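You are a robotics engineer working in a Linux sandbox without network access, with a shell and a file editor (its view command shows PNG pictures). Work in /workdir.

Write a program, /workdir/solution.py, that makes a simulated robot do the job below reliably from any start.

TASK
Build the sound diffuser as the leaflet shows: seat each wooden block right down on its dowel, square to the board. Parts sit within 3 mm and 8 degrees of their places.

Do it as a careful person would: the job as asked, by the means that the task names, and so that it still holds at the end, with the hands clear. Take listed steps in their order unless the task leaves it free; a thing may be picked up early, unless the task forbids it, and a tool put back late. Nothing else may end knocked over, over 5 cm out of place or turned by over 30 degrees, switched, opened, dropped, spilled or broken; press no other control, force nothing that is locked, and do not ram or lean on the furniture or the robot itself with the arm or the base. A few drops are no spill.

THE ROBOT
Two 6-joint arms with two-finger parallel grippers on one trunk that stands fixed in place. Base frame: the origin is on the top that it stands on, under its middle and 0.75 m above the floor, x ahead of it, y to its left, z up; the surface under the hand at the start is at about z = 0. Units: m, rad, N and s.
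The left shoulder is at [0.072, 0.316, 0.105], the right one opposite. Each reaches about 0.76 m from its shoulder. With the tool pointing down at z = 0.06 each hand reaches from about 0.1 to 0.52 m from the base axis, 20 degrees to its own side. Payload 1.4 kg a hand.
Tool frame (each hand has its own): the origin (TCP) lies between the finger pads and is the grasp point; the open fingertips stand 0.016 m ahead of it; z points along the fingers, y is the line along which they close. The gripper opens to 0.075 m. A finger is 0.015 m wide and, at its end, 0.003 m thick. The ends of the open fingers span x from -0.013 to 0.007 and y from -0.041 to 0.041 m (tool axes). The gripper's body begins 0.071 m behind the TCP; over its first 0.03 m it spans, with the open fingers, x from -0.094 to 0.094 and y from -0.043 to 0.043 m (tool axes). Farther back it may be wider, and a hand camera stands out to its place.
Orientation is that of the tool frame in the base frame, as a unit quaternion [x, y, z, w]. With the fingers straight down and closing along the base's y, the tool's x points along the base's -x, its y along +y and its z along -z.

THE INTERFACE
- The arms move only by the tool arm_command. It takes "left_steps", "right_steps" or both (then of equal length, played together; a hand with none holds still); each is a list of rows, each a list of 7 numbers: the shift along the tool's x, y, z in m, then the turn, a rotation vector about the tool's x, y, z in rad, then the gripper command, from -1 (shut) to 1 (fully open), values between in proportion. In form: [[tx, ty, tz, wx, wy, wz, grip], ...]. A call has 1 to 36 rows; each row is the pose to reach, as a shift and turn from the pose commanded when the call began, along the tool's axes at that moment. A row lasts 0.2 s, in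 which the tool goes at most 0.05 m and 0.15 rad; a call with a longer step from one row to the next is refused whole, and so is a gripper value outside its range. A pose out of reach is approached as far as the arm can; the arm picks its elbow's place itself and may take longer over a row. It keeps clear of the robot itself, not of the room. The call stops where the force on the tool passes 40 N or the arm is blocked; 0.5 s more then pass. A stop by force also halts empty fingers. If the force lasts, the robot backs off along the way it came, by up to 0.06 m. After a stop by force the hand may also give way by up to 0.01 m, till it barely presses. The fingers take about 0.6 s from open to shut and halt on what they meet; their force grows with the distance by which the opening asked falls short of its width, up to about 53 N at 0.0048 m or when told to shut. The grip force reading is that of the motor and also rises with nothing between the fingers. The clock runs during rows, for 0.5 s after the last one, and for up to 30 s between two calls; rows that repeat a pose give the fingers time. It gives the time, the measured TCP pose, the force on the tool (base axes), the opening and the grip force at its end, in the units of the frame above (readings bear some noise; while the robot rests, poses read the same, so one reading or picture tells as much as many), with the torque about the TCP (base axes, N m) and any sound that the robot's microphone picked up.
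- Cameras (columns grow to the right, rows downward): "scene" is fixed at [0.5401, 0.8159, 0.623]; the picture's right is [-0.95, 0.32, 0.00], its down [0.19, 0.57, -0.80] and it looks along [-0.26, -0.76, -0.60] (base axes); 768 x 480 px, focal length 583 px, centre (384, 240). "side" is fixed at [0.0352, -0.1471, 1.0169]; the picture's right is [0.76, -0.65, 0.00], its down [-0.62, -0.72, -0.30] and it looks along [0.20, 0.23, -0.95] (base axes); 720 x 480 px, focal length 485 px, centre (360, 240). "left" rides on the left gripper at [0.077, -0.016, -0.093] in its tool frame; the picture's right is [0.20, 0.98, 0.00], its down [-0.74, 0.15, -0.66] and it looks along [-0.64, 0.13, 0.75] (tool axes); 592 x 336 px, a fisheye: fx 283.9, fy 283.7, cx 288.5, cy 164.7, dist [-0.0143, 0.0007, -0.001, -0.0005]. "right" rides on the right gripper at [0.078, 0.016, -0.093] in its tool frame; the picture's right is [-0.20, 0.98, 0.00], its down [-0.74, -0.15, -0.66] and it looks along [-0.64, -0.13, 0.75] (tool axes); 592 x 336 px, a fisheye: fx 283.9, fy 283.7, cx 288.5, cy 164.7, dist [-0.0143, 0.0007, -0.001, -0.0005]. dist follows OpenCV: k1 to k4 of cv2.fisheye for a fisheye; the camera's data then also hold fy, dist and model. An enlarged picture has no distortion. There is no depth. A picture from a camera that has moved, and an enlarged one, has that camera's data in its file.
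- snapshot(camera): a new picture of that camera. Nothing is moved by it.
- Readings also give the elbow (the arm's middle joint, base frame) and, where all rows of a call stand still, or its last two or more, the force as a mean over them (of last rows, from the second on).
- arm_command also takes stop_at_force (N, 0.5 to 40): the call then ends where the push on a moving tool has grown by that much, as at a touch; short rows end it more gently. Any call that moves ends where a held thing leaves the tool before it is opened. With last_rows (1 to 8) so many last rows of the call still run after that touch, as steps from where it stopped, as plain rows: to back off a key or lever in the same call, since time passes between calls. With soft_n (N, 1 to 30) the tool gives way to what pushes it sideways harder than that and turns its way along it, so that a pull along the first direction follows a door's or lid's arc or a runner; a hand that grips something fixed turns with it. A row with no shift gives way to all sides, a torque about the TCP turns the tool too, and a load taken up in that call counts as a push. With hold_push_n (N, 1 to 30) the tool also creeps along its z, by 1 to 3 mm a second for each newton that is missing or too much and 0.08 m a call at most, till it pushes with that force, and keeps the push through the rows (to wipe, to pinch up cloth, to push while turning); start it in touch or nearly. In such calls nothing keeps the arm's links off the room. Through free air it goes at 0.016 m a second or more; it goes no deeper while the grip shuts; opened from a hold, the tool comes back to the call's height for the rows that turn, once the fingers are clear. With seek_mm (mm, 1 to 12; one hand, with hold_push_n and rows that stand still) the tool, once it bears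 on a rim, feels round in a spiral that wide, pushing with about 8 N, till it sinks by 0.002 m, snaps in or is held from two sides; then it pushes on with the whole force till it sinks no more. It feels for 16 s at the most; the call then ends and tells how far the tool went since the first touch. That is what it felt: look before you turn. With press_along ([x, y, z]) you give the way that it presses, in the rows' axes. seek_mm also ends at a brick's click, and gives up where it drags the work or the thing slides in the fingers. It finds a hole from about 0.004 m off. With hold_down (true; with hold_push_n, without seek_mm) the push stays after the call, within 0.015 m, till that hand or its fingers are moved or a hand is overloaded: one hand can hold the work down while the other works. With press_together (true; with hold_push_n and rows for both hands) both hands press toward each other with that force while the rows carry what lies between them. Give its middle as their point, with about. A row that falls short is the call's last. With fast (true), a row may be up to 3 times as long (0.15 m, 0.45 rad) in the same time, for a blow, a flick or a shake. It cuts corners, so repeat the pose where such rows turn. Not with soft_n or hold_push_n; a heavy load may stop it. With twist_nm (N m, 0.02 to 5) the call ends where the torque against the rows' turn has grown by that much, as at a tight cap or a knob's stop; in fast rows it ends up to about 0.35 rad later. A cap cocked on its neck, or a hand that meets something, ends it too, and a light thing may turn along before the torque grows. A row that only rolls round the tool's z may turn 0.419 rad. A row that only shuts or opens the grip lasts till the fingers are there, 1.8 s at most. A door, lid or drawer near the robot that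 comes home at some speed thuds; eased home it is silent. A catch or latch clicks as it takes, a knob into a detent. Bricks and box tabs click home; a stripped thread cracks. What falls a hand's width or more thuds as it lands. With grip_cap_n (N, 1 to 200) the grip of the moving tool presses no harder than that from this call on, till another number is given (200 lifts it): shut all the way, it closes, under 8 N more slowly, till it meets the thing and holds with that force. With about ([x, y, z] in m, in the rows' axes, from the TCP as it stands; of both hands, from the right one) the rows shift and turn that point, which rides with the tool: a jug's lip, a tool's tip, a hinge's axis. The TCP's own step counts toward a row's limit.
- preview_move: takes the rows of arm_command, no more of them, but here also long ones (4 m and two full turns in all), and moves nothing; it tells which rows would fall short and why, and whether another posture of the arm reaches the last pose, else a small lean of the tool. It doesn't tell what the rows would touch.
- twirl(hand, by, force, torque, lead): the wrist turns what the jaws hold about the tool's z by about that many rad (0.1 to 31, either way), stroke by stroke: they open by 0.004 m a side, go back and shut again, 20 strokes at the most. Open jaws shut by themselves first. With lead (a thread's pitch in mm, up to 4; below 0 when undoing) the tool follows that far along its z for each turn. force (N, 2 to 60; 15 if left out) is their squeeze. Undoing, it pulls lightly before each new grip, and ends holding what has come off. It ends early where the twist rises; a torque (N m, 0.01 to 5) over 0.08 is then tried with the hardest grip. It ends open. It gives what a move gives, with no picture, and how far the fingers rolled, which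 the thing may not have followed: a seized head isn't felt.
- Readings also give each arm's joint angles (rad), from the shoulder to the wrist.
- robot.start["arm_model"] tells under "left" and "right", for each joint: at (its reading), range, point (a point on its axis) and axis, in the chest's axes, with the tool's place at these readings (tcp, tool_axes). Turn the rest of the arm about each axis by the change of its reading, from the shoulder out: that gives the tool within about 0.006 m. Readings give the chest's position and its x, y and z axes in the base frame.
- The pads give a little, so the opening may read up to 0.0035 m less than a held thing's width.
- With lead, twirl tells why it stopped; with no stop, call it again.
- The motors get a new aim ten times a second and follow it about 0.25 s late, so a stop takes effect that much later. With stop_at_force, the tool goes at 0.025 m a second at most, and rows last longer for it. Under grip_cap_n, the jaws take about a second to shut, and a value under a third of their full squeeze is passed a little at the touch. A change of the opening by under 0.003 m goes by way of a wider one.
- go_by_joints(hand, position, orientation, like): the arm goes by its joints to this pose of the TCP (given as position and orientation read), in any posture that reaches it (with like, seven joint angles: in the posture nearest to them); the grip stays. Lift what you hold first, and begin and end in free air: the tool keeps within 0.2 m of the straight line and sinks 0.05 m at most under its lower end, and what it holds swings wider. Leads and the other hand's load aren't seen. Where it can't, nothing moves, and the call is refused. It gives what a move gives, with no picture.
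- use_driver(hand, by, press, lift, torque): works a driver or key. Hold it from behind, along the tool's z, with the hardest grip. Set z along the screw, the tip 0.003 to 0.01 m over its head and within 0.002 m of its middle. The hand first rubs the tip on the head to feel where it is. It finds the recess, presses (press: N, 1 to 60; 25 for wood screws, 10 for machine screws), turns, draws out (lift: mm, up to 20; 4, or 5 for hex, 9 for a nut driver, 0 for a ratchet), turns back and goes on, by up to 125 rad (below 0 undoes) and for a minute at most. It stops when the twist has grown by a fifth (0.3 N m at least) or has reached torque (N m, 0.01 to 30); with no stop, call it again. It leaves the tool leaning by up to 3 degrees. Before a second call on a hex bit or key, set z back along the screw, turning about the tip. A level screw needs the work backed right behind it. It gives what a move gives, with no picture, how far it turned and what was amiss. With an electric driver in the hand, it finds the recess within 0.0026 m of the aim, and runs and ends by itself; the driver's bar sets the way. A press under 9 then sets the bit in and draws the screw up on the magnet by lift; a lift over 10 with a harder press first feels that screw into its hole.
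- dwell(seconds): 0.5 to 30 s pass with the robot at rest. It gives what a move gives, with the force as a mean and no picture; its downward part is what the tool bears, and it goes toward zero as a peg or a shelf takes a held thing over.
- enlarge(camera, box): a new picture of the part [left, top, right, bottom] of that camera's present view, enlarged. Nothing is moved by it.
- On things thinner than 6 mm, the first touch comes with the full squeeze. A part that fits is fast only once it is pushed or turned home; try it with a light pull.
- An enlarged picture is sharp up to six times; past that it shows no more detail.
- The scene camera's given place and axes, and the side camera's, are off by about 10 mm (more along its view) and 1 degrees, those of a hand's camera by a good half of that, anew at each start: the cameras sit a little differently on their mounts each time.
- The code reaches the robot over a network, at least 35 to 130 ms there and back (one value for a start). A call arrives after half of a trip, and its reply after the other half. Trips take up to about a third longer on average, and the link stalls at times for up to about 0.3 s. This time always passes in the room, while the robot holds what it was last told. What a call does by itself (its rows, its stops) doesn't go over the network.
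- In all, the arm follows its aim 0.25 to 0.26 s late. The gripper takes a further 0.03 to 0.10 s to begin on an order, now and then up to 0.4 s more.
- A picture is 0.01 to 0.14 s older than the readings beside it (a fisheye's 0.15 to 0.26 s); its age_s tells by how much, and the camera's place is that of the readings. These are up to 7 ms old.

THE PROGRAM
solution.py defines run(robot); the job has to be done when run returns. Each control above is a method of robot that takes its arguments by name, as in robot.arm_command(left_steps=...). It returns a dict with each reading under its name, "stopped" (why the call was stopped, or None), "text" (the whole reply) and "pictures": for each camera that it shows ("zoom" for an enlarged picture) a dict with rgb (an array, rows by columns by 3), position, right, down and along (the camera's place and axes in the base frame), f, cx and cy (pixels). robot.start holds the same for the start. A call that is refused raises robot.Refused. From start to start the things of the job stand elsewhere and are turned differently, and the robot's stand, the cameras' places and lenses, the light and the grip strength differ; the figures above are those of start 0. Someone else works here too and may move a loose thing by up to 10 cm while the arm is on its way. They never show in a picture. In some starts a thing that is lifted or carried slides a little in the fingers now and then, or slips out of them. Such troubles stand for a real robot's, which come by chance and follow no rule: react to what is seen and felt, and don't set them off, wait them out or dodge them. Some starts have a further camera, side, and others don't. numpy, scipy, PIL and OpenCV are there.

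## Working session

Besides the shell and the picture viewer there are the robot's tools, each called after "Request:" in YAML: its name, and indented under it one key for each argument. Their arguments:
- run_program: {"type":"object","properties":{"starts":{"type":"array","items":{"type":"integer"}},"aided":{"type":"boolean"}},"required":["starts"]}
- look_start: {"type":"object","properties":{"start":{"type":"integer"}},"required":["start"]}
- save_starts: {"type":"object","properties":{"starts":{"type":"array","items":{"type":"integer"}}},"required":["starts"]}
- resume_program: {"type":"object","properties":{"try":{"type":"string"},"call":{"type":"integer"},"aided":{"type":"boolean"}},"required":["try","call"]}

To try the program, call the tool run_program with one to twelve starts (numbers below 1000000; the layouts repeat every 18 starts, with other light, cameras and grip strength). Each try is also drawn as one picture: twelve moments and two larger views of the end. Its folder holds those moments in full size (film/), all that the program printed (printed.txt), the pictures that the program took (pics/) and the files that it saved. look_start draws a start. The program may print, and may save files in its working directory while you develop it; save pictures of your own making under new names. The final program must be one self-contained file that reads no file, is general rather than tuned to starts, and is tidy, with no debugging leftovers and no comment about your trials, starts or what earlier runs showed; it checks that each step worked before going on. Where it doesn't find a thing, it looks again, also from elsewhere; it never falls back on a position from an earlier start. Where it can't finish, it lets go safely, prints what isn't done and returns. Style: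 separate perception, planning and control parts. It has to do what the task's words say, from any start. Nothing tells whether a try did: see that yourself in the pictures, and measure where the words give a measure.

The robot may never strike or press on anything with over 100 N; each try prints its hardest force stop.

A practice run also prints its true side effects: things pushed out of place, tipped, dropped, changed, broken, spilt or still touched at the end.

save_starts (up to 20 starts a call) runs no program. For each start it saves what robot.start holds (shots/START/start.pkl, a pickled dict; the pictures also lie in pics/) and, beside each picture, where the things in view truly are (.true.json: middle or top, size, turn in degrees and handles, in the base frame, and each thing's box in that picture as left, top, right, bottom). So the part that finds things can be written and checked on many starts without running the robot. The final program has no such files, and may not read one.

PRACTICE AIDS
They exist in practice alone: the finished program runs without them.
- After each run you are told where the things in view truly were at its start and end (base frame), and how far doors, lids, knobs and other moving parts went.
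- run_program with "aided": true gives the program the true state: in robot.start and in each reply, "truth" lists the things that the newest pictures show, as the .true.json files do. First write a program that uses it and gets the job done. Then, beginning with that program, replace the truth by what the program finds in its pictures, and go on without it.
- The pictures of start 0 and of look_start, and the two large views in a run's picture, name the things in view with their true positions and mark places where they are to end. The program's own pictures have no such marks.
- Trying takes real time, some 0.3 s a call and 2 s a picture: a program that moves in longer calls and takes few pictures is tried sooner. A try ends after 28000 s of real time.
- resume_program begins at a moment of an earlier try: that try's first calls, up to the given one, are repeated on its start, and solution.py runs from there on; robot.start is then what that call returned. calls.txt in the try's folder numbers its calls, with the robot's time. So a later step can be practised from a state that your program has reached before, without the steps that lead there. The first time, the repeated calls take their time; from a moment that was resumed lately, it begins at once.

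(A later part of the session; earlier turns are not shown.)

```bash
cd /workdir && grep -n "" runs/027_start75/log.txt | sed 's/np.float64//g' | cut -c1-260 | sed -n 20,70p
```

```text
20:[93 207s] look l ok moved [-0.   0.1  0.2  0.  -0.  -0. ]  
21:[95 210s] look l ok moved [ 0.3  0.2 -0.5 -0.   0.   0.1]  
22:[99 214s]    load True 50 0.68 change [ 0.2 -0.4  0.1  0.1  0.  -0.2] vs plan [-0.3 -0.4  0.2 -0.2  0.  -0.1]
23:[99 214s] look l ok moved [-0.5 -0.3 -0.1  0.   0.  -0.1] short [ 94.6 -71.9  -0.1] [  0.1  -0.  -10.6] 
24:[100 216s] --- seat [array([ 0. ,  0. , 35.7]), array([ 0. ,  0. , 20.7]), array([ 0. ,  0. , 20.7])]
25:[102 221s]    truth short wooden block [308. 142.  69.] yaw -180.0 tilt 0
26:[103 221s]    load True 51 0.94 change [ 0.3  0.1 -0.1  0.1 -0.  -0.2] vs plan [ 0.  -0.4  0.1 -0.1  0.  -0.2]
27:[103 221s] look l ok moved [-0.9 -0.6 -0.1  0.1 -0.1 -0. ] short@(3, 0) [ 0.9 -0.3 35.8] [-0.1 -0.   0.1] 
28:[106 224s]    load True 50 0.94 change [-0.  -0.1 -0.  -0.  -0.  -0. ] vs plan [ 0.  -0.4  0.1 -0.1  0.  -0.3]
29:[106 224s] look l ok moved [-0.   0.1  0.2  0.  -0.1 -0. ] short@(3, 0) [-0.2  0.2 20. ] [ 0.4 -0.   0.2] 
30:[111 232s] look l ok moved [-0.1 -0.  -0.1  0.   0.  -0. ]  
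31:[111 232s] --- SEATED short@(3, 0) [ 0.1  0.  -0.1] [0.  0.2 0.3]
32:[111 232s] === TAKE left short [161.8 274.9   0. ] [-0.  -0.  19.4] tilt 20  to (1, 1) strain 6.6 heading 91
33:[115 242s] look l ok moved [ 0.8  0.6  1.2 -0.1  0.1  0.1]  
34:[117 244s] look l ok moved [ 0.2  0.2 -0.6 -0.  -0.2  0. ]  
35:[119 247s] look l ok moved [ 0.4 -0.1 -0.5 -0.  -0.   0. ]  
36:[123 251s]    load True 49 0.94 change [ 1.4 -0.1 -1.5  0.1 -0.3 -0. ] vs plan [ 1.6 -0.1 -1.4  0.2  0.2 -0. ]
37:[123 251s] look l ok moved [ 0.2 -0.1 -0.   0.   0.  -0. ] short [161.1 275.1   1.9] [-0.3 -0.  19. ] 
38:[124 253s] --- seat [array([-0.1, 12. , 35.7]), array([-0. ,  4. , 20.7]), array([ 0. ,  0. , 20.7])]
39:[126 257s]    truth short wooden block [330. 185. 179.] yaw -99.0 tilt 24
40:[127 261s]    truth short wooden block [390. 114.  70.] yaw -90.0 tilt 1
41:[128 261s]    load True 31 0.87 change [-3.7 -0.3 -2.1 -0.  -9.8 -0.1] vs plan [-2.1 -0.4 -3.4  0.2 -9.7 -0.1]
42:[128 261s] look l ok moved [-0.8  0.4  0.5 -0.1 -0.1  0.1] short@(1, 1) [ 0.1 19.6 38.7] [ 0.4 -9.5  0.1] 
43:[132 266s]    load True 29 0.93 change [-5.5 -0.6  9.   0.  -0.2 -0. ] vs plan [-7.6 -0.9  5.6  0.2 -9.9 -0.1]
44:[132 266s] look l ok moved [-0.1 -0.1  0.  -0.1  0.1 -0. ] short@(1, 1) [ 0.8  0.1 10. ] [ 0.  -0.3  0.2] 
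45:[136 270s]    load True 29 0.93 change [-0.  -0.2  0.   0.  -0.  -0. ] vs plan [-7.6 -1.1  5.6  0.2 -9.9 -0.2]
46:[136 270s] look l ok moved [-0.4 -0.4 -0.   0.   0.  -0.1] short@(1, 1) [ 0.1 -0.1 21.1] [ 0.2  0.1 -0.1] 
47:[137 274s]    cmd l 15 [-12.6  -0.9  21.7   0.3  -0.1  -0. ] {'stop_at_force': 15} F [-2.3  1.2  0. ] w 39.4 stopped in row 14 (left hand): the force on the tool changed by as much as was asked; the commanded pose now lies on the row's line, as far along as
48:[138 276s]    cmd l 9 [-8.5 -1.9 10.7  0.  -2.6  0.2] {'stop_at_force': 15} F [-2.4  2.1  1.8] w 39.4 stopped in row 7 (left hand): the force on the tool changed by as much as was asked; the commanded pose now lies on the row's line, as far along as the too
49:[142 280s]    load True 29 0.93 change [ 0. -0. -0.  0.  0.  0.] vs plan [-7.6 -1.2  5.6  0.2 -9.9 -0.2]
50:[142 280s] look l ok moved [-0.1  0.6 -0.   0.1  0.   0. ] short@(1, 1) [-0.2  0.2 19.6] [-0.1 -0.2  0. ] 
51:[146 284s]    load True 29 0.93 change [-0.  0.  0. -0. -0. -0.] vs plan [-7.6 -1.2  5.6  0.2 -9.9 -0.2]
52:[146 284s] look l ok moved [-0.2 -0.  -0.  -0.  -0.  -0.1] short@(1, 1) [ 0.7  0.  20.7] [ 0.1 -0.   0.1] 
53:[147 287s]    cmd l 15 [-12.1  -0.2  21.5   0.    0.    0.1] {'stop_at_force': 15} F [3.8 2.5 0.1] w 39.4 stopped in row 13 (left hand): the force on the tool changed by as much as was asked; the commanded pose now lies on the row's line, as far along as th
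54:[148 289s]    cmd l 9 [-7.6 -1.1 11.   0.3 -1.2 -0. ] {'stop_at_force': 15} F [-0.1  0.9  1.7] w 39.4 stopped in row 6 (left hand): the force on the tool changed by as much as was asked; the commanded pose now lies on the row's line, as far along as the too
55:[152 293s]    load True 29 0.93 change [-0.  0.  0. -0. -0. -0.] vs plan [-7.6 -1.1  5.6  0.2 -9.9 -0.2]
56:[152 293s] look l ok moved [ 0.2  0.4  0.1  0.  -0.   0.1] short@(1, 1) [ 1.2 -0.  20.2] [-0.  -0.3  0.1] 
57:[153 296s]    cmd l 15 [-11.6  -0.8  21.3  -0.1   0.3   0.1] {'stop_at_force': 15} F [0.  2.3 0.9] w 39.4 stopped in row 13 (left hand): the force on the tool changed by as much as was asked; the commanded pose now lies on the row's line, as far along as th
58:[154 298s]    cmd l 9 [-8.4  0.6 10.7  0.  -1.5  0.4] {'stop_at_force': 15} F [-2.4  1.8  1.5] w 39.4 stopped in row 7 (left hand): the force on the tool changed by as much as was asked; the commanded pose now lies on the row's line, as far along as the too
59:[157 301s]    load True 29 0.93 change [-0.  0.  0.  0. -0.  0.] vs plan [-7.7 -1.1  5.6  0.2 -9.9 -0.2]
60:[157 301s] look l ok moved [ 0.   0.1 -0.1 -0.   0.  -0. ] short@(1, 1) [-1.1 -0.1 20.5] [-0.2 -0.5  0.2] 
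61:[158 305s]    cmd l 15 [-12.   -0.3  21.3  -0.3   0.5   0.1] {'stop_at_force': 15} F [-0.5  1.3 -0.6] w 39.4 stopped in row 13 (left hand): the force on the tool changed by as much as was asked; the commanded pose now lies on the row's line, as far along as
62:[159 307s]    cmd l 9 [-7.1 -2.9 11.1  0.4 -1.3 -0. ] {'stop_at_force': 15} F [-2.7  1.   0.8] w 39.4 stopped in row 7 (left hand): the force on the tool changed by as much as was asked; the commanded pose now lies on the row's line, as far along as the too
63:[164 312s]    load True 29 0.93 change [ 0.1 -0.  -0.  -0.   0.   0. ] vs plan [-7.6 -1.2  5.6  0.2 -9.9 -0.2]
64:[164 312s] look l ok moved [-0.3 -0.4 -0.  -0.   0.  -0.1] short@(1, 1) [-0.3  1.6 20.9] [0.  0.  0.3] 
65:[165 315s]    cmd l 15 [-12.4  -1.3  21.5  -0.1  -0.1   0.2] {'stop_at_force': 15} F [0.1 1.9 0.5] w 39.4 stopped in row 13 (left hand): the force on the tool changed by as much as was asked; the commanded pose now lies on the row's line, as far along as th
66:[166 317s]    cmd l 9 [-7.6  0.1 11.1 -0.  -1.7  0.3] {'stop_at_force': 15} F [-2.9  1.9  0.2] w 39.4 stopped in row 7 (left hand): the force on the tool changed by as much as was asked; the commanded pose now lies on the row's line, as far along as the too
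67:[170 321s]    load True 29 0.93 change [ 0.  0.  0. -0.  0. -0.] vs plan [-7.6 -1.1  5.6  0.2 -9.9 -0.2]
68:[170 321s] look l ok moved [ 0.1  0.2 -0.1  0.   0.   0. ] short@(1, 1) [-0.3 -1.3 20.9] [-0.1 -0.   0. ] 
69:[171 325s]    cmd l 15 [-11.8  -0.9  21.9  -0.1   0.1  -0. ] {'stop_at_force': 15} F [-0.2  3.4  2.5] w 39.4 stopped in row 13 (left hand): the force on the tool changed by as much as was asked; the commanded pose now lies on the row's line, as far along as
70:[172 326s]    cmd l 9 [-8.3 -1.5 10.4 -0.1 -1.2  0.1] {'stop_at_force': 15} F [1.1 1.1 1.8] w 39.4 stopped in row 7 (left hand): the force on the tool changed by as much as was asked; the commanded pose now lies on the row's line, as far along as the tool g
```

```bash
cd /workdir && cat dev/debug.py; cat dev/show.py; cat tmp/look.py
```

```text
# ---------------------------------------------------------------- development hooks
import os, pickle, time, traceback
np.set_printoptions(precision=1, suppress=True, linewidth=220)
class D:
    out = None; n = 0; pics = 0; rec = []; job = None; dir = '.'; draw = True; t = 0; truth = None
def log(*a):
    print(f'[{D.n} {D.t:.0f}s]', *a, file=D.out, flush=True)
def mm(tw): return np.r_[tw[:3] * 1000, np.degrees(tw[3:])]
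def overlay(view, edges, k=2):
    im = (255 * (view.rgb[..., ::-1] / 255) ** .6).astype(np.uint8)
    im[view.masked] = im[view.masked] * .75 + np.array([40, 0, 0])
    im = cv2.resize(im, None, fx=k, fy=k, interpolation=cv2.INTER_CUBIC)
    for px, ok in edges:
        for p, o in zip(px, ok):
            cv2.circle(im, tuple(np.rint(((p + .5) * k - .5) * 8).astype(int).tolist()), 9, (0, 255, 0) if o else (255, 0, 255), -1, cv2.LINE_AA, 3)
    return im
def marks(e):
    if not len(e.owner): return np.zeros((0, 2)), []
    e.search(3); _, g, w = e.misses(1.3)
    return e.seen()[1], (abs(g) < 1.3) & (w > 0)
def save(view, tag):
    if not D.draw: return
    room = D.job.room
    es = getattr(view, 'marks', []) + ([marks(Edges(view, room.bodies()))] if room.board else [])
    im = overlay(view, es, 2 if view.fisheye is not None else 1.5)
    cv2.putText(im, tag, (5, 20), 0, .7, (0, 255, 255), 2)
    cv2.imwrite(f'{D.dir}/dbg/{tag}.jpg', im)
class Recorder:
    def __init__(s, robot): s.robot = robot; s.start = robot.start; s.Refused = robot.Refused
    def __getattr__(s, name):
        def call(**k):
            r = getattr(s.robot, name)(**k); D.n += 1; D.t = r.get('time', D.t); D.truth = r.get('truth', D.truth)
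            D.rec.append((name, k, r)); watch()
            if name == 'preview_move' and 'short' in r['text']: log('   preview', r['text'][:260])
            for l in r.get('text', '').split('\n'):
                if 'leant' in l or name == 'arm_command' and 'would meet' in l: log('   ###', l[:200])
            if name == 'arm_command':
                h = 'left' if 'left_steps' in k else 'right'; rows = k[h + '_steps']
                o = {a: b for a, b in k.items() if 'steps' not in a}
                if r['stopped'] or VERBOSE:
                    log('   cmd', h[0], len(rows), mm(np.array(rows[-1][:6])), o, 'F', np.array(r[h + '_force']), 'w %.1f' % (1000 * r[h + '_grip_width']), r['stopped'] or '', *[l for l in r['text'].split('\n') if 'sound' in l.lower() or 'heard' in l.lower()])
            return r
        return call
VERBOSE = False
def wrap(cls, name, after=None, before=None):
    f = getattr(cls, name)
    def g(self, *a, **k):
        c = before(self, *a, **k) if before else None
        r = f(self, *a, **k)
        if after: after(self, r, c, *a, **k)
        return r
    setattr(cls, name, g)
def where(b):
    p = inverse(D.job.room.board.pose) @ b.pose; f = carry(p, -UP * b.length / 2)
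    c = min(CELLS, key=lambda c: norm(CELLS[c] - f[:2]))
    ang = np.degrees([p[0, 2], p[1, 2], off_square(yaw_of(p))])
    if norm(CELLS[c] - f[:2]) < .025: return f'{b.kind}@{c} {(f - [*CELLS[c], BOARD_TOP]) * 1000} {ang}'
    return f'{b.kind} {b.foot * 1000} {ang}'
def after_look(eyes, r, c, arm, *a, **k):
    save(D.view, f'{D.n:03d}')
    log('look', arm.side[0], 'ok' if r is not None else 'UNLOCATED', 'moved', mm(twist_between(c, arm.pose)), where(arm.held) if arm.held else '', 'lost:' + str([b.kind for b in eyes.room.blocks if b.lost]) if any(b.lost for b in eyes.room.blocks) else '')
def after_load(eyes, r, c, arm, view):
    b = arm.held
    m = view.masked; view.masked = c[1]
    view.marks = [marks(Edges(view, [b], eyes.room.bodies()))]; view.masked = m
    log('   load', r, len(view.marks[0][1]), '%.2f' % np.mean(view.marks[0][1]) if len(view.marks[0][1]) else '', 'change', mm(twist_between(inverse(c[0]), inverse(arm.grip))), 'vs plan', mm(twist_between(inverse(D.move.grip), inverse(arm.grip))))
def keep_view(eyes, r, c, *a): D.view = r
def keep_job(job, r, c, *a): D.job = job
wrap(Job, '__init__', keep_job)
wrap(Eyes, 'hand_view', keep_view)
wrap(Eyes, 'look', after_look, lambda eyes, arm, *a, **k: arm.pose)
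wrap(Eyes, 'measure_load', after_load, lambda eyes, arm, view: (arm.grip, view.masked.copy()))
def before_take(job, m):
    D.move = m; log('=== TAKE', m.arm.side, where(m.block), 'tilt %.0f' % np.degrees(np.arccos(-m.grip[2, 2])), '' if m.block.stands else 'FALLEN z %s goal z %s' % (m.block.pose[:3, 2].round(2).tolist(), m.goal[:3, 2].round(2).tolist()), 'to', m.cell or m.goal[:2, 3] * 1000, 'strain %.1f' % m.strain, 'heading %.0f' % np.degrees(yaw_of(m.goal @ m.grip @ frame(FINGERS_DOWN))))
wrap(Job, 'take', None, before_take)
wrap(Job, 'seat', lambda job, r, c, m: log('--- SEATED', where(m.block)), lambda job, m: log('--- seat', [x * 1000 for x in way_in(job.room, m.block, m.cell) or []]))
def after_in(eyes, r, c, fixed, hand):
    for i, v in enumerate([v for _, v in fixed] + [v for _, _, v in hand]): save(v, f's{D.n:03d}_{i:02d}')
    room = eyes.room
    log('board', room.board.pose[:3, 3] * 1000, 'yaw %.2f' % np.degrees(yaw_of(room.board.pose)), 'blocks', len(room.blocks), 'missing', room.missing(), 'fixed', list(eyes.corrections))
    for arm in eyes.arms: log(arm.side, 'mount', (arm.mount - inverse(frame(Rotation.from_quat(D.start[arm.side + '_orientation']).as_matrix(), D.start[arm.side + '_position'])) @ View(arm.first_picture).given)[:3, 3] * 1000, 'joints', np.degrees(arm.calibration.causes[:10]), 'base', arm.calibration.causes[10:13] * 1000, 'tool', arm.calibration.causes[16:19] * 1000)
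    h = (room.clutter.field <= 0).sum(2)[::-1, ::-1]
    im = cv2.cvtColor(cv2.resize((h * 16).clip(0, 255).astype(np.uint8), None, fx=8, fy=8, interpolation=cv2.INTER_NEAREST), cv2.COLOR_GRAY2BGR)
    for b in room.bodies():
        p = carry(b.pose, box_corners(b.half))[:, :2]
        cv2.polylines(im, [cv2.convexHull(np.column_stack([(WORK_AREA[3] - .005 - p[:, 1]) * 800, (WORK_AREA[1] - .005 - p[:, 0]) * 800]).astype(np.int32))], True, (0, 200, 0))
    cv2.imwrite(f'{D.dir}/dbg/clutter.jpg', im)
wrap(Eyes, 'take_in', after_in)
def print(*a, **k):
    if 'file' in k: return __import__('builtins').print(*a, **k)
    log('!!!', *a); __import__('builtins').print(D.n, *a)
def watch():
    for t in D.truth or []:
        if 'centre' not in t: continue
        key = t['name']; c = np.array(t['centre']); known = D.places.setdefault(key, [])
        held = [a for a in D.job.arms if a.held is not None and norm(a.pose[:3, 3] - c) < .1] if D.job else []
        if 'wooden' in key and not held and all(norm(c - k) > .003 for k in known) and D.job and D.job.room.board and not any(norm(b.pose[:3, 3] - c) < .02 for b in (D.job.room.blocks if D.job else [])):
            known.append(c); log('   truth', key, c * 1000, 'yaw', t.get('yaw'), 'tilt', t.get('tilt'))
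D.places = {}
_run = run
def run(robot):
    os.makedirs(D.dir + '/dbg', exist_ok=True); D.out = open(D.dir + '/log.txt', 'w'); D.start = robot.start
    t = time.time()
    try:
        _run(Recorder(robot))
    except Exception:
        log(traceback.format_exc()); print(traceback.format_exc()[-300:])
    finally:
        if D.job and D.job.room.board:
            for b in D.job.room.blocks: log('END', where(b), 'LOST' * b.lost)
        log('real time', round(time.time() - t), 'cpu', round(time.process_time()))
        if D.dir == '.': pickle.dump((robot.start, D.rec), open('rec.pkl', 'wb'))
D.loads = []
def dump_load(eyes, arm, view):
    held = arm.held; board = eyes.room.board.pose
    truth = [t for t in D.truth or [] if t['name'].startswith(held.kind + ' wooden')]
    D.loads.append(dict(n=D.n, side=arm.side, kind=held.kind, mount=arm.mount, opening=arm.opening, first=arm.first_grip, grip=arm.grip, plan=D.move.grip, board=board, truth=truth, tone=eyes.tones[arm.side], fresh=D.fresh, blocks=[(b.kind, b.pose) for b in eyes.room.blocks]))
    D.fresh = False
def after_look2(eyes, r, c, arm, *a, **k):
    if D.loads and D.loads[-1]['n'] == D.n: D.loads[-1].update(pose=D.view.pose, after=arm.grip, located=r is not None)
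def fresh(*a): D.fresh = True
wrap(Eyes, 'measure_load', None, dump_load); wrap(Eyes, 'look', after_look2); wrap(Job, 'take', None, fresh)
_run2 = run
def run(robot):
    try: _run2(robot)
    finally: pickle.dump(D.loads, open(D.dir + '/loads.pkl', 'wb'))

D.fallen = []
def slim(v):
    return dict(picture=v.picture, pose=v.pose, masked=np.packbits(v.masked), tone=v.tone)
_classify = classify
def classify(view, table):
    view.tone = table; _classify(view, table)
_find_strayed = find_strayed
def find_strayed(views, kind, known, area):
    t = time.process_time(); b = _find_strayed(views, kind, known, area)
    log('find_strayed', kind, len(views), 'views', '%.0fs' % (time.process_time() - t), b and (b.pose[:3, 3] * 1000, b.pose[:3, 2].round(2).tolist(), 'rests', b.rests, [round(credit(v, b, known), 2) for v in views], [round(float(hole_evidence(v, b, known)), 2) for v in views]))
    pickle.dump(dict(views=[slim(v) for v in views], kind=kind, board=known[0].pose, blocks=[(k.kind, k.pose) for k in known[1:]], area=area, found=b and b.pose, truth=[x for x in D.truth or [] if x['name'].startswith(kind + ' w')]), open(f'{D.dir}/fallen{D.n:03d}.pkl', 'wb'))
    for i, v in enumerate(views):
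        v.marks = [marks(Edges(v, [b], known))] if b else []
        save(v, f'f{D.n:03d}_{i}')
    return b
wrap(Job, 'inspect', lambda job, r, c: [log('INSPECTED', where(b)) for b in job.room.blocks if b in job.room.crooked()])
wrap(Job, 'sweep', None, lambda job: log('SWEEP', job.room.missing()))
wrap(Room, 'check_way_up', lambda room, r, c, v, b: log('   way up', b.kind, '%.2f' % b.way_up, 'FLIPPED') if c[:3, 2] @ b.pose[:3, 2] < 0 else None, lambda room, v, b: b.pose)
import sys,cv2,glob,numpy as np
# show.py RUN tag tag ... [-n cols] [-s scale] [-c x0,y0,x1,y1]
a=sys.argv[1:]; o={'-n':2,'-s':.75,'-c':None}
for k in list(o):
    if k in a: i=a.index(k); o[k]=a[i+1]; del a[i:i+2]
ims=[]; run=None
for t in a:
    if 'start' in t or '/' in t: run=t if '/' in t else 'runs/'+t; continue
    for f in sorted(glob.glob(f'/workdir/{run}/dbg/{t}.jpg')):
        im=cv2.imread(f)
        if o['-c']: x0,y0,x1,y1=map(int,o['-c'].split(',')); im=im[y0:y1,x0:x1].copy(); cv2.putText(im,t,(5,20),0,.7,(0,255,255),2)
        ims.append(im)
n=int(o['-n']); h=max(i.shape[0] for i in ims); w=max(i.shape[1] for i in ims)
out=np.zeros((-(-len(ims)//n)*h,n*w,3),np.uint8)
for k,i in enumerate(ims): out[k//n*h:k//n*h+i.shape[0],k%n*w:k%n*w+i.shape[1]]=i
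s=float(o['-s']); cv2.imwrite('/workdir/tmp/a.png',cv2.resize(out,None,fx=s,fy=s,interpolation=cv2.INTER_AREA)); print(len(ims))
import pickle,sys,numpy as np
np.set_printoptions(precision=3,suppress=True,linewidth=200)
start,rec=pickle.load(open(f'/workdir/runs/{sys.argv[1]}/rec.pkl','rb'))
for n in map(int,sys.argv[2:]):
    name,k,r=rec[n-1]; print('-----',n,name,{a:(len(b) if 'steps' in a else b) for a,b in k.items()}); print(r['text'][:900])
```

```bash
cd /workdir && grep -n "" runs/027_start75/log.txt | sed 's/np.float64//g' | cut -c1-260 | sed -n 70,110p; python3 dev/show.py 027_start75 123 128 132 136 -n 2 -s .7
```

```text
70:[172 326s]    cmd l 9 [-8.3 -1.5 10.4 -0.1 -1.2  0.1] {'stop_at_force': 15} F [1.1 1.1 1.8] w 39.4 stopped in row 7 (left hand): the force on the tool changed by as much as was asked; the commanded pose now lies on the row's line, as far along as the tool g
71:[172 326s] !!! the short block does not go onto its dowel
72:[174 328s]    load True 29 0.93 change [-0.  0.  0.  0. -0. -0.] vs plan [-7.6 -1.1  5.6  0.2 -9.9 -0.2]
73:[174 328s] look l ok moved [ 0.3  0.1 -0.  -0.  -0.   0. ] short@(1, 1) [-1.3 -4.3 40.8] [ 0.3  1.8 -0.2] 
74:[176 334s]    truth short wooden block [221. 247.  50.] yaw -90.0 tilt 10
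75:[177 334s]    load True 29 0.93 change [ 0.   0.2  0.  -0.  -0.   0. ] vs plan [-7.6 -0.9  5.7  0.2 -9.9 -0.2]
76:[177 334s] look l ok moved [ 0.7 -0.7  0.1  0.1 -0.1 -0.3] short [220.5 250.9  26. ] [-0.2 -0.3 -0.2] 
77:[183 342s] look l ok moved [-0.1  0.   0.   0.   0.1  0. ]  
78:[183 342s] === TAKE left short [221.1 245.5  -0. ] [ 0. -0.  1.] tilt 18  to (1, 1) strain 0.1 heading 1
79:[188 356s] look l ok moved [-0.4  0.6 -0.4 -0.   0.1  0.2]  
80:[190 358s] look l ok moved [-0.1  0.1 -0.1 -0.1 -0.   0.1]  
81:[192 361s] look l ok moved [ 0.3  0.4  0.   0.  -0.   0.1]  
82:[194 362s]    load True 53 0.92 change [ 0.4 -0.4  0.2  0.1  0.  -0.2] vs plan [ 0.7 -0.4  0.4  0.2  0.2  0.1]
83:[194 362s] look l ok moved [-0.1 -0.2 -0.1 -0.  -0.1 -0.1] short [222.  245.8  -0.3] [ 0.1 -0.   1.2] 
84:[195 364s] --- seat [array([-0.1, 12. , 35.7]), array([-0. ,  4. , 20.7]), array([ 0. ,  0. , 20.7])]
85:[197 368s]    truth short wooden block [314. 169.  97.] yaw -54.0 tilt 3
86:[199 372s]    load True 53 0.79 change [-0.2  0.   0.1 -0.   0.  -0. ] vs plan [ 0.5 -0.4  0.5  0.2  0.2  0.1]
87:[199 372s] look l ok moved [-0.5  0.3  0.2 -0.1  0.3 -0.2] short@(1, 1) [ 0.5 12.2 35.8] [-0.  -0.2  0.3] 
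88:[205 379s]    load True 52 0.75 change [-0.   0.  -0.  -0.1  0.   0. ] vs plan [ 0.5 -0.3  0.5  0.2  0.3  0.1]
89:[205 379s] look l ok moved [-0.2  0.1  0.1  0.  -0.   0.1] short@(1, 1) [ 0.5  0.  21.3] [ 0.1 -0.1  0.1] 
90:[210 387s] look l ok moved [ 0.3  0.5 -0.1 -0.   0.   0.1]  
91:[210 387s] --- SEATED short@(1, 1) [-0.  -0.1 -0.1] [0.  0.  0.3]
92:[210 387s] === TAKE left medium [ 332.7 -125.4    0. ] [-0.  -0.   9.1] tilt 26  to (0, 1) strain 0.1 heading 1
93:[213 392s] look l ok moved [ 1.   0.2  0.4  0.  -0.3  0.1]  
94:[215 395s] look l ok moved [ 0.2  0.1 -0.2 -0.   0.  -0. ]  
95:[217 397s] look l ok moved [-0.  -0.3 -0.2  0.  -0.   0. ]  
96:[219 399s]    load True 64 0.77 change [-0.  -0.2  0.1  0.1 -0.  -0. ] vs plan [ 0.3 -0.2 -0.7 -0.3 -0.4 -0.5]
97:[219 399s] look l ok moved [-0.1 -0.2 -0.2  0.1  0.  -0. ] medium [ 332.2 -124.8   -0.1] [0.1 0.  9.4] 
98:[220 401s] --- seat [array([12. ,  0.1, 35.7]), array([ 4. ,  0. , 20.7]), array([ 0. ,  0. , 20.7])]
99:[222 407s]    truth medium wooden block [440.  98.  83.] yaw 90.0 tilt 0
100:[223 407s]    load True 64 0.81 change [ 0.  -0.1  0.1  0.1  0.   0. ] vs plan [ 0.3 -0.2 -0.6 -0.2 -0.4 -0.5]
101:[223 407s] look l ok moved [-0.5 -0.  -0.2 -0.1  0.1 -0.2] medium@(0, 1) [ 8.4 -1.5 37.8] [ 0.4  0.1 -0.1] 
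102:[231 416s]    load True 47 0.74 change [-0.   0.   0.  -0.1 -0.  -0. ] vs plan [ 0.3 -0.2 -0.6 -0.3 -0.4 -0.5]
103:[231 416s] look l ok moved [-0.4 -0.   0.3 -0.1  0.1 -0. ] medium@(0, 1) [ 0.4  0.8 20.7] [-0.2 -0.1  0.3] 
104:[236 424s] look l ok moved [ 0.2  0.5 -0.  -0.  -0.1 -0. ]  
105:[236 424s] --- SEATED medium@(0, 1) [ 0.4 -0.2  0. ] [ 0.4  0.  -0.8]
106:[236 424s] === TAKE left medium [291.1 432.2   0. ] [ -0.  -0. -35.] tilt 18  to (2, 0) strain 0.0 heading 1
107:[239 430s] look l ok moved [ 0.  -1.   0.   0.1  0.1  0. ]  
108:[241 432s] look l ok moved [ 0.2  0.   0.1 -0.  -0.   0. ]  
109:[243 435s] look l ok moved [ 0.2  0.1 -0.3  0.   0.   0. ]  
110:[245 436s]    load True 60 0.95 change [-0.1 -0.3  0.1 -0.1 -0.  -0.1] vs plan [-0.3 -0.3  0.1 -0.2 -0.1 -0.2]
4
```

View /workdir/tmp/a.png

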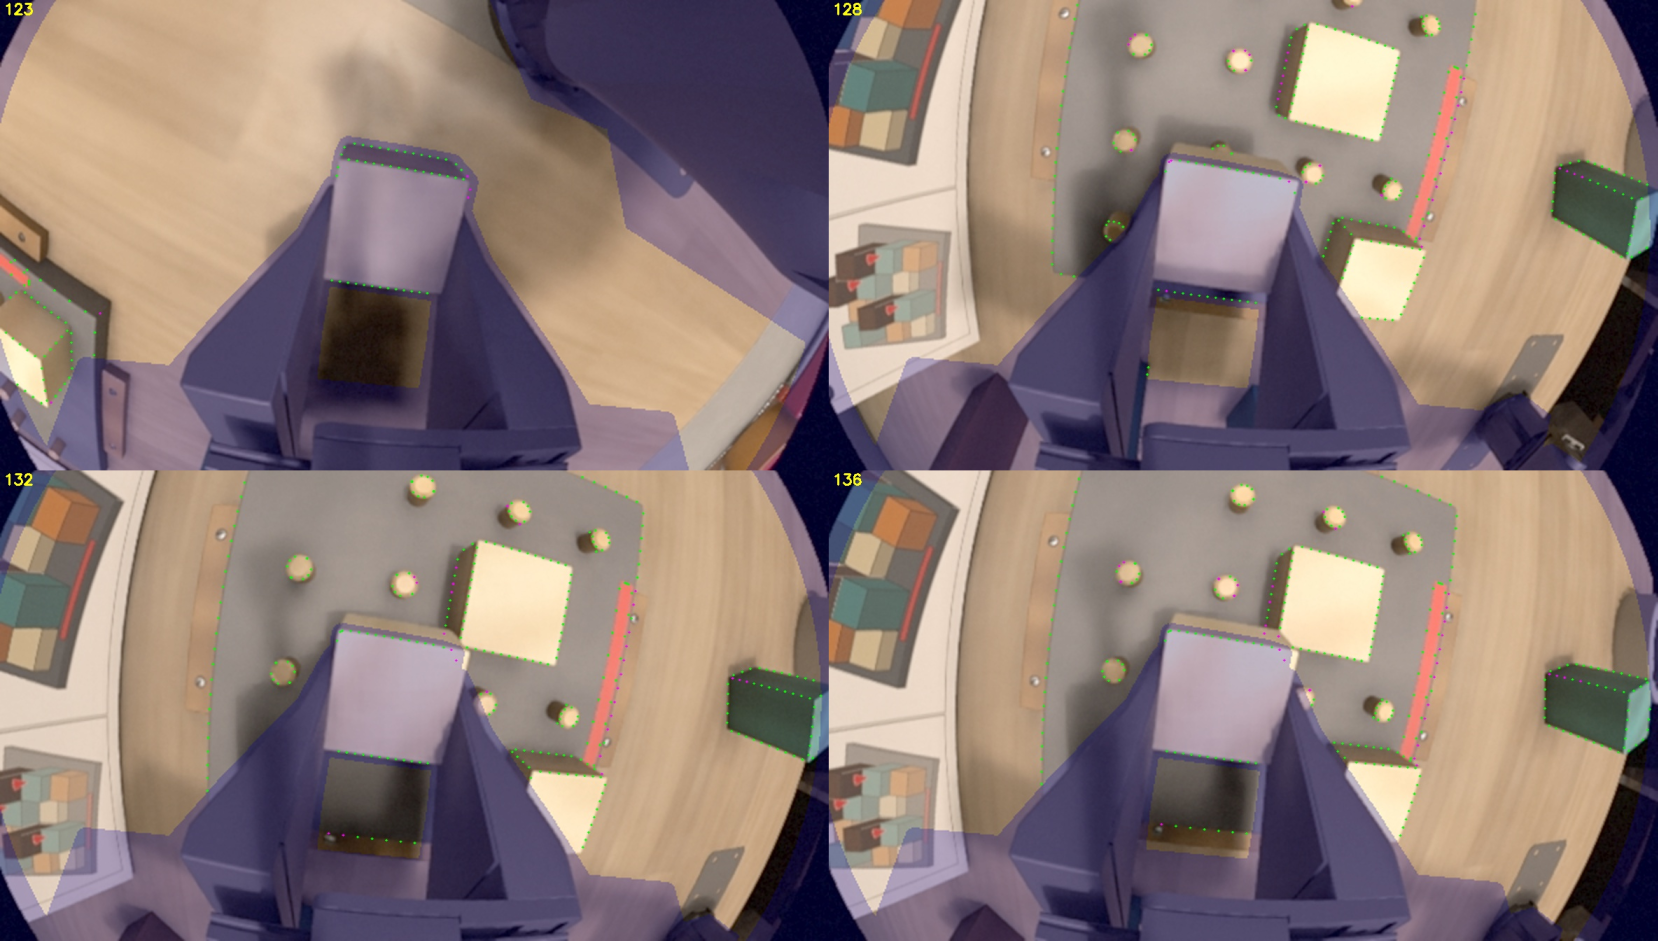

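```bash
cd /workdir && cat parts/37_eyes.py; ls tmp/*.py dev
```

```text
# ======================================================================================
# Perception at work: taking the pictures
# ======================================================================================


class Eyes:
    """Takes pictures, locates them in the room and learns from them."""

    def __init__(self, robot, room, arms):
        self.robot, self.room, self.arms = robot, room, arms
        self.fixed = {name: picture for name, picture in robot.start["pictures"].items() if name not in SIDES}
        self.tones, self.corrections = {}, {}

    def hand_view(self, arm):
        reply = self.robot.snapshot(camera=arm.side)
        arm.readings.update(reply)
        view = arm.view_of(reply["pictures"][arm.side], arm.read)
        view.mask_balls(arm.other.balls(), 0.015)
        view.mask_balls(arm.link_balls(2), -0.005)
        return view

    def fixed_view(self, name, points):
        """A picture from a fixed camera, enlarged to some points; or None if it does not see them."""
        whole = View(self.fixed[name])
        pixels = whole.project(points)
        pixels = pixels[whole.shows(pixels)]
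        if len(pixels) < 2:
            return None
        zoom = np.clip((whole.size / (np.ptp(pixels, axis=0) + 30)).min(), 1, 6)
        corner = np.clip((pixels.min(0) + pixels.max(0) - whole.size / zoom) / 2, 0, whole.size * (1 - 1 / zoom))
        box = np.r_[corner, corner + whole.size / zoom].astype(int).tolist()
        view = View(self.robot.enlarge(camera=name, box=box)["pictures"]["zoom"])
        view.pose = self.corrections.get(name, np.eye(4)) @ view.given
        for arm in self.arms:
            view.mask_balls(arm.balls(), 0.015)
        return view

    def locate_fixed(self, name, view, start=None):
        """Locate a fixed camera's view, and keep how far that camera is from its given place."""
        believed = self.corrections.get(name, np.eye(4)) @ view.given
        view.pose = believed if start is None else start
        if start is None and name not in self.corrections:
            align(view, self.room.bodies(), 0.05)
        if self.room.locate(view, doubt(0.015, 1.5), believed) is None:
            view.pose = believed
        else:
            self.corrections[name] = view.pose @ inverse(view.given)

    def locate_hand(self, arm, view, read, start=None):
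        """Locate a hand's view that was taken at this reading, and teach the arm's calibration."""
        before = arm.calibration.arrive(arm.linkage.solve(read))
        tool = arm.calibration.true(read)
        believed = tool @ arm.mount
        to_camera = lever(believed[:3, 3] - tool[:3, 3])
        view.pose = believed if start is None else start
        after = self.room.locate(view, to_camera @ before @ to_camera.T, believed)
        if after is None and start is None:
            align(view, self.room.bodies(), np.clip(3 * np.sqrt(np.diag(before)[3:].max()), 0.03, 0.12))
            after = self.room.locate(view, to_camera @ before @ to_camera.T, believed)
        if after is None:
            view.pose = believed
            return False
        back = np.linalg.inv(to_camera)
        arm.calibration.learn(before, back @ after @ back.T, twist_between(tool, view.pose @ inverse(arm.mount)))
        return True

    def measure_load(self, arm, view):
        """Bring the grip up to date, seeing whether the block has slid in the fingers, and mask the block."""
        block, tool, others = arm.held, view.pose @ inverse(arm.mount), self.room.bodies()
        block.pose, pinch = tool @ inverse(arm.first_grip), tool @ upright(PAD)
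        spread = doubt([0.0004, 0.0008, 0.0004], [0.5, 0.1, 0.5])
        slid = find_slide(view, block, pinch, others)
        if slid is not None:
            block.pose, spread = slid, doubt(0.0007, 0.5)
        to_block = lever(block.pose[:3, 3] - pinch[:3, 3]) @ block_diag(tool[:3, :3], tool[:3, :3])
        edges = fit(view, [block], {block: to_block @ spread @ to_block.T}, others, (4, 2.5), bevel_play=0.0014)
        count, share = edges.support()
        measured = count > 15 and share > 0.55
        if measured:
            arm.grip = inverse(block.pose) @ tool
            arm.first_grip = arm.first_grip if slid is None else arm.grip
        block.pose = tool @ inverse(arm.grip)
        view.mask([view.local(carry(block.pose, box_corners(block.half)))], 4)
        return measured

    def look(self, arm):
        """One picture from a hand: its load, its own place and the blocks in sight are brought up to date."""
        view = self.hand_view(arm)
        classify(view, self.tones[arm.side])
        if arm.held is not None:
            self.measure_load(arm, view)
        located = self.locate_hand(arm, view, arm.read)
        self.room.review(view)
        return view if located else None

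    def glance(self, points):
        """Check the blocks round some points with the fixed cameras. Gives the views."""
        views = []
        for name in self.corrections:
            view = self.fixed_view(name, points)
            if view is not None:
                classify(view, self.tones[name])
                self.room.locate(view, doubt(0.002, 0.15), reaches=(5, 2.5))
                self.room.review(view)
                views.append(view)
        return views

    def take_in(self, fixed_views, hand_views):
        """Build the room from the survey: lists of (camera, view) and of (arm, reading, view)."""
        named = fixed_views + [(arm.side, view) for arm, _, view in hand_views]
        for name in {name for name, _ in named}:
            self.tones[name] = table_tone([view for camera, view in named if camera == name])
        for name, view in named:
            classify(view, self.tones[name])
        boards = {view: find_board(view) for _, view in named}
        boards = {view: pose for view, pose in boards.items() if pose is not None}
        if not boards:
            return False
        if self.room.board is None:
            x, y, yaw = np.median([[*pose[:2, 3], yaw_of(pose)] for pose in boards.values()], axis=0)
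            self.room.board = Board(upright([x, y, 0], yaw))
        starts = {view: self.room.board.pose @ inverse(pose) @ view.given for view, pose in boards.items()}
        located = []
        for arm, read, view in sorted(hand_views, key=lambda entry: entry[2] not in starts):
            if self.locate_hand(arm, view, read, starts.get(view)) or any(
                    other is arm and seen in starts for other, _, seen in hand_views):
                located.append(view)
        for name, view in sorted(fixed_views, key=lambda entry: entry[1] not in starts):
            if view in starts or name in self.corrections:
                self.locate_fixed(name, view, starts.get(view))
            if name in self.corrections:
                located.append(view)
        self.room.collect(sorted(located, key=lambda view: view.fisheye is not None))
        for name, view in reversed(fixed_views):
            self.locate_fixed(name, view)
        for arm, read, view in hand_views:
            self.locate_hand(arm, view, read, view.pose)
        return True
tmp/_all.py
tmp/_rep.py
tmp/ang.py
tmp/bare.py
tmp/bare2.py
tmp/bias.py
tmp/boot.py
tmp/both.py
tmp/carve_dump.py
tmp/col.py
tmp/cv.py
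tmp/d33.py
tmp/det.py
tmp/dia.py
tmp/drops.py
tmp/e1.py
tmp/e2.py
tmp/e3.py
tmp/edit1.py
tmp/edit2.py
tmp/edit3.py
tmp/edit4.py
tmp/err.py
tmp/exp1.py
tmp/fe.py
tmp/fe1.py
tmp/fe10.py
tmp/fe2.py
tmp/fe3.py
tmp/fe4.py
tmp/fe5.py
tmp/fe6.py
tmp/fe7.py
tmp/fe8.py
tmp/fe9.py
tmp/fin.py
tmp/fine.py
tmp/g.py
tmp/geo.py
tmp/ghost.py
tmp/heldcol.py
tmp/k.py
tmp/leant.py
tmp/leant2.py
tmp/leant3.py
tmp/leant4.py
tmp/look.py
tmp/m.py
tmp/m2.py
tmp/m3.py
tmp/m4.py
tmp/mkfall.py
tmp/mkfall2.py
tmp/noside.py
tmp/oor.py
tmp/p0.py
tmp/park.py
tmp/plan.py
tmp/plan2.py
tmp/plan3.py
tmp/probe.py
tmp/probefit.py
tmp/probefit2.py
tmp/q.py
tmp/r30.py
tmp/r38.py
tmp/r52.py
tmp/room38.py
tmp/self.py
tmp/self2.py
tmp/self3.py
tmp/self4.py
tmp/shorts.py
tmp/showloads.py
tmp/side.py
tmp/side2.py
tmp/slide.py
tmp/sub.py
tmp/surv.py
tmp/three.py
tmp/thud.py
tmp/tone2.py
tmp/tone3.py

dev:
__pycache__
build.sh
debug.py
kin.py
lib.py
loadset.py
replay.py
show.py
```

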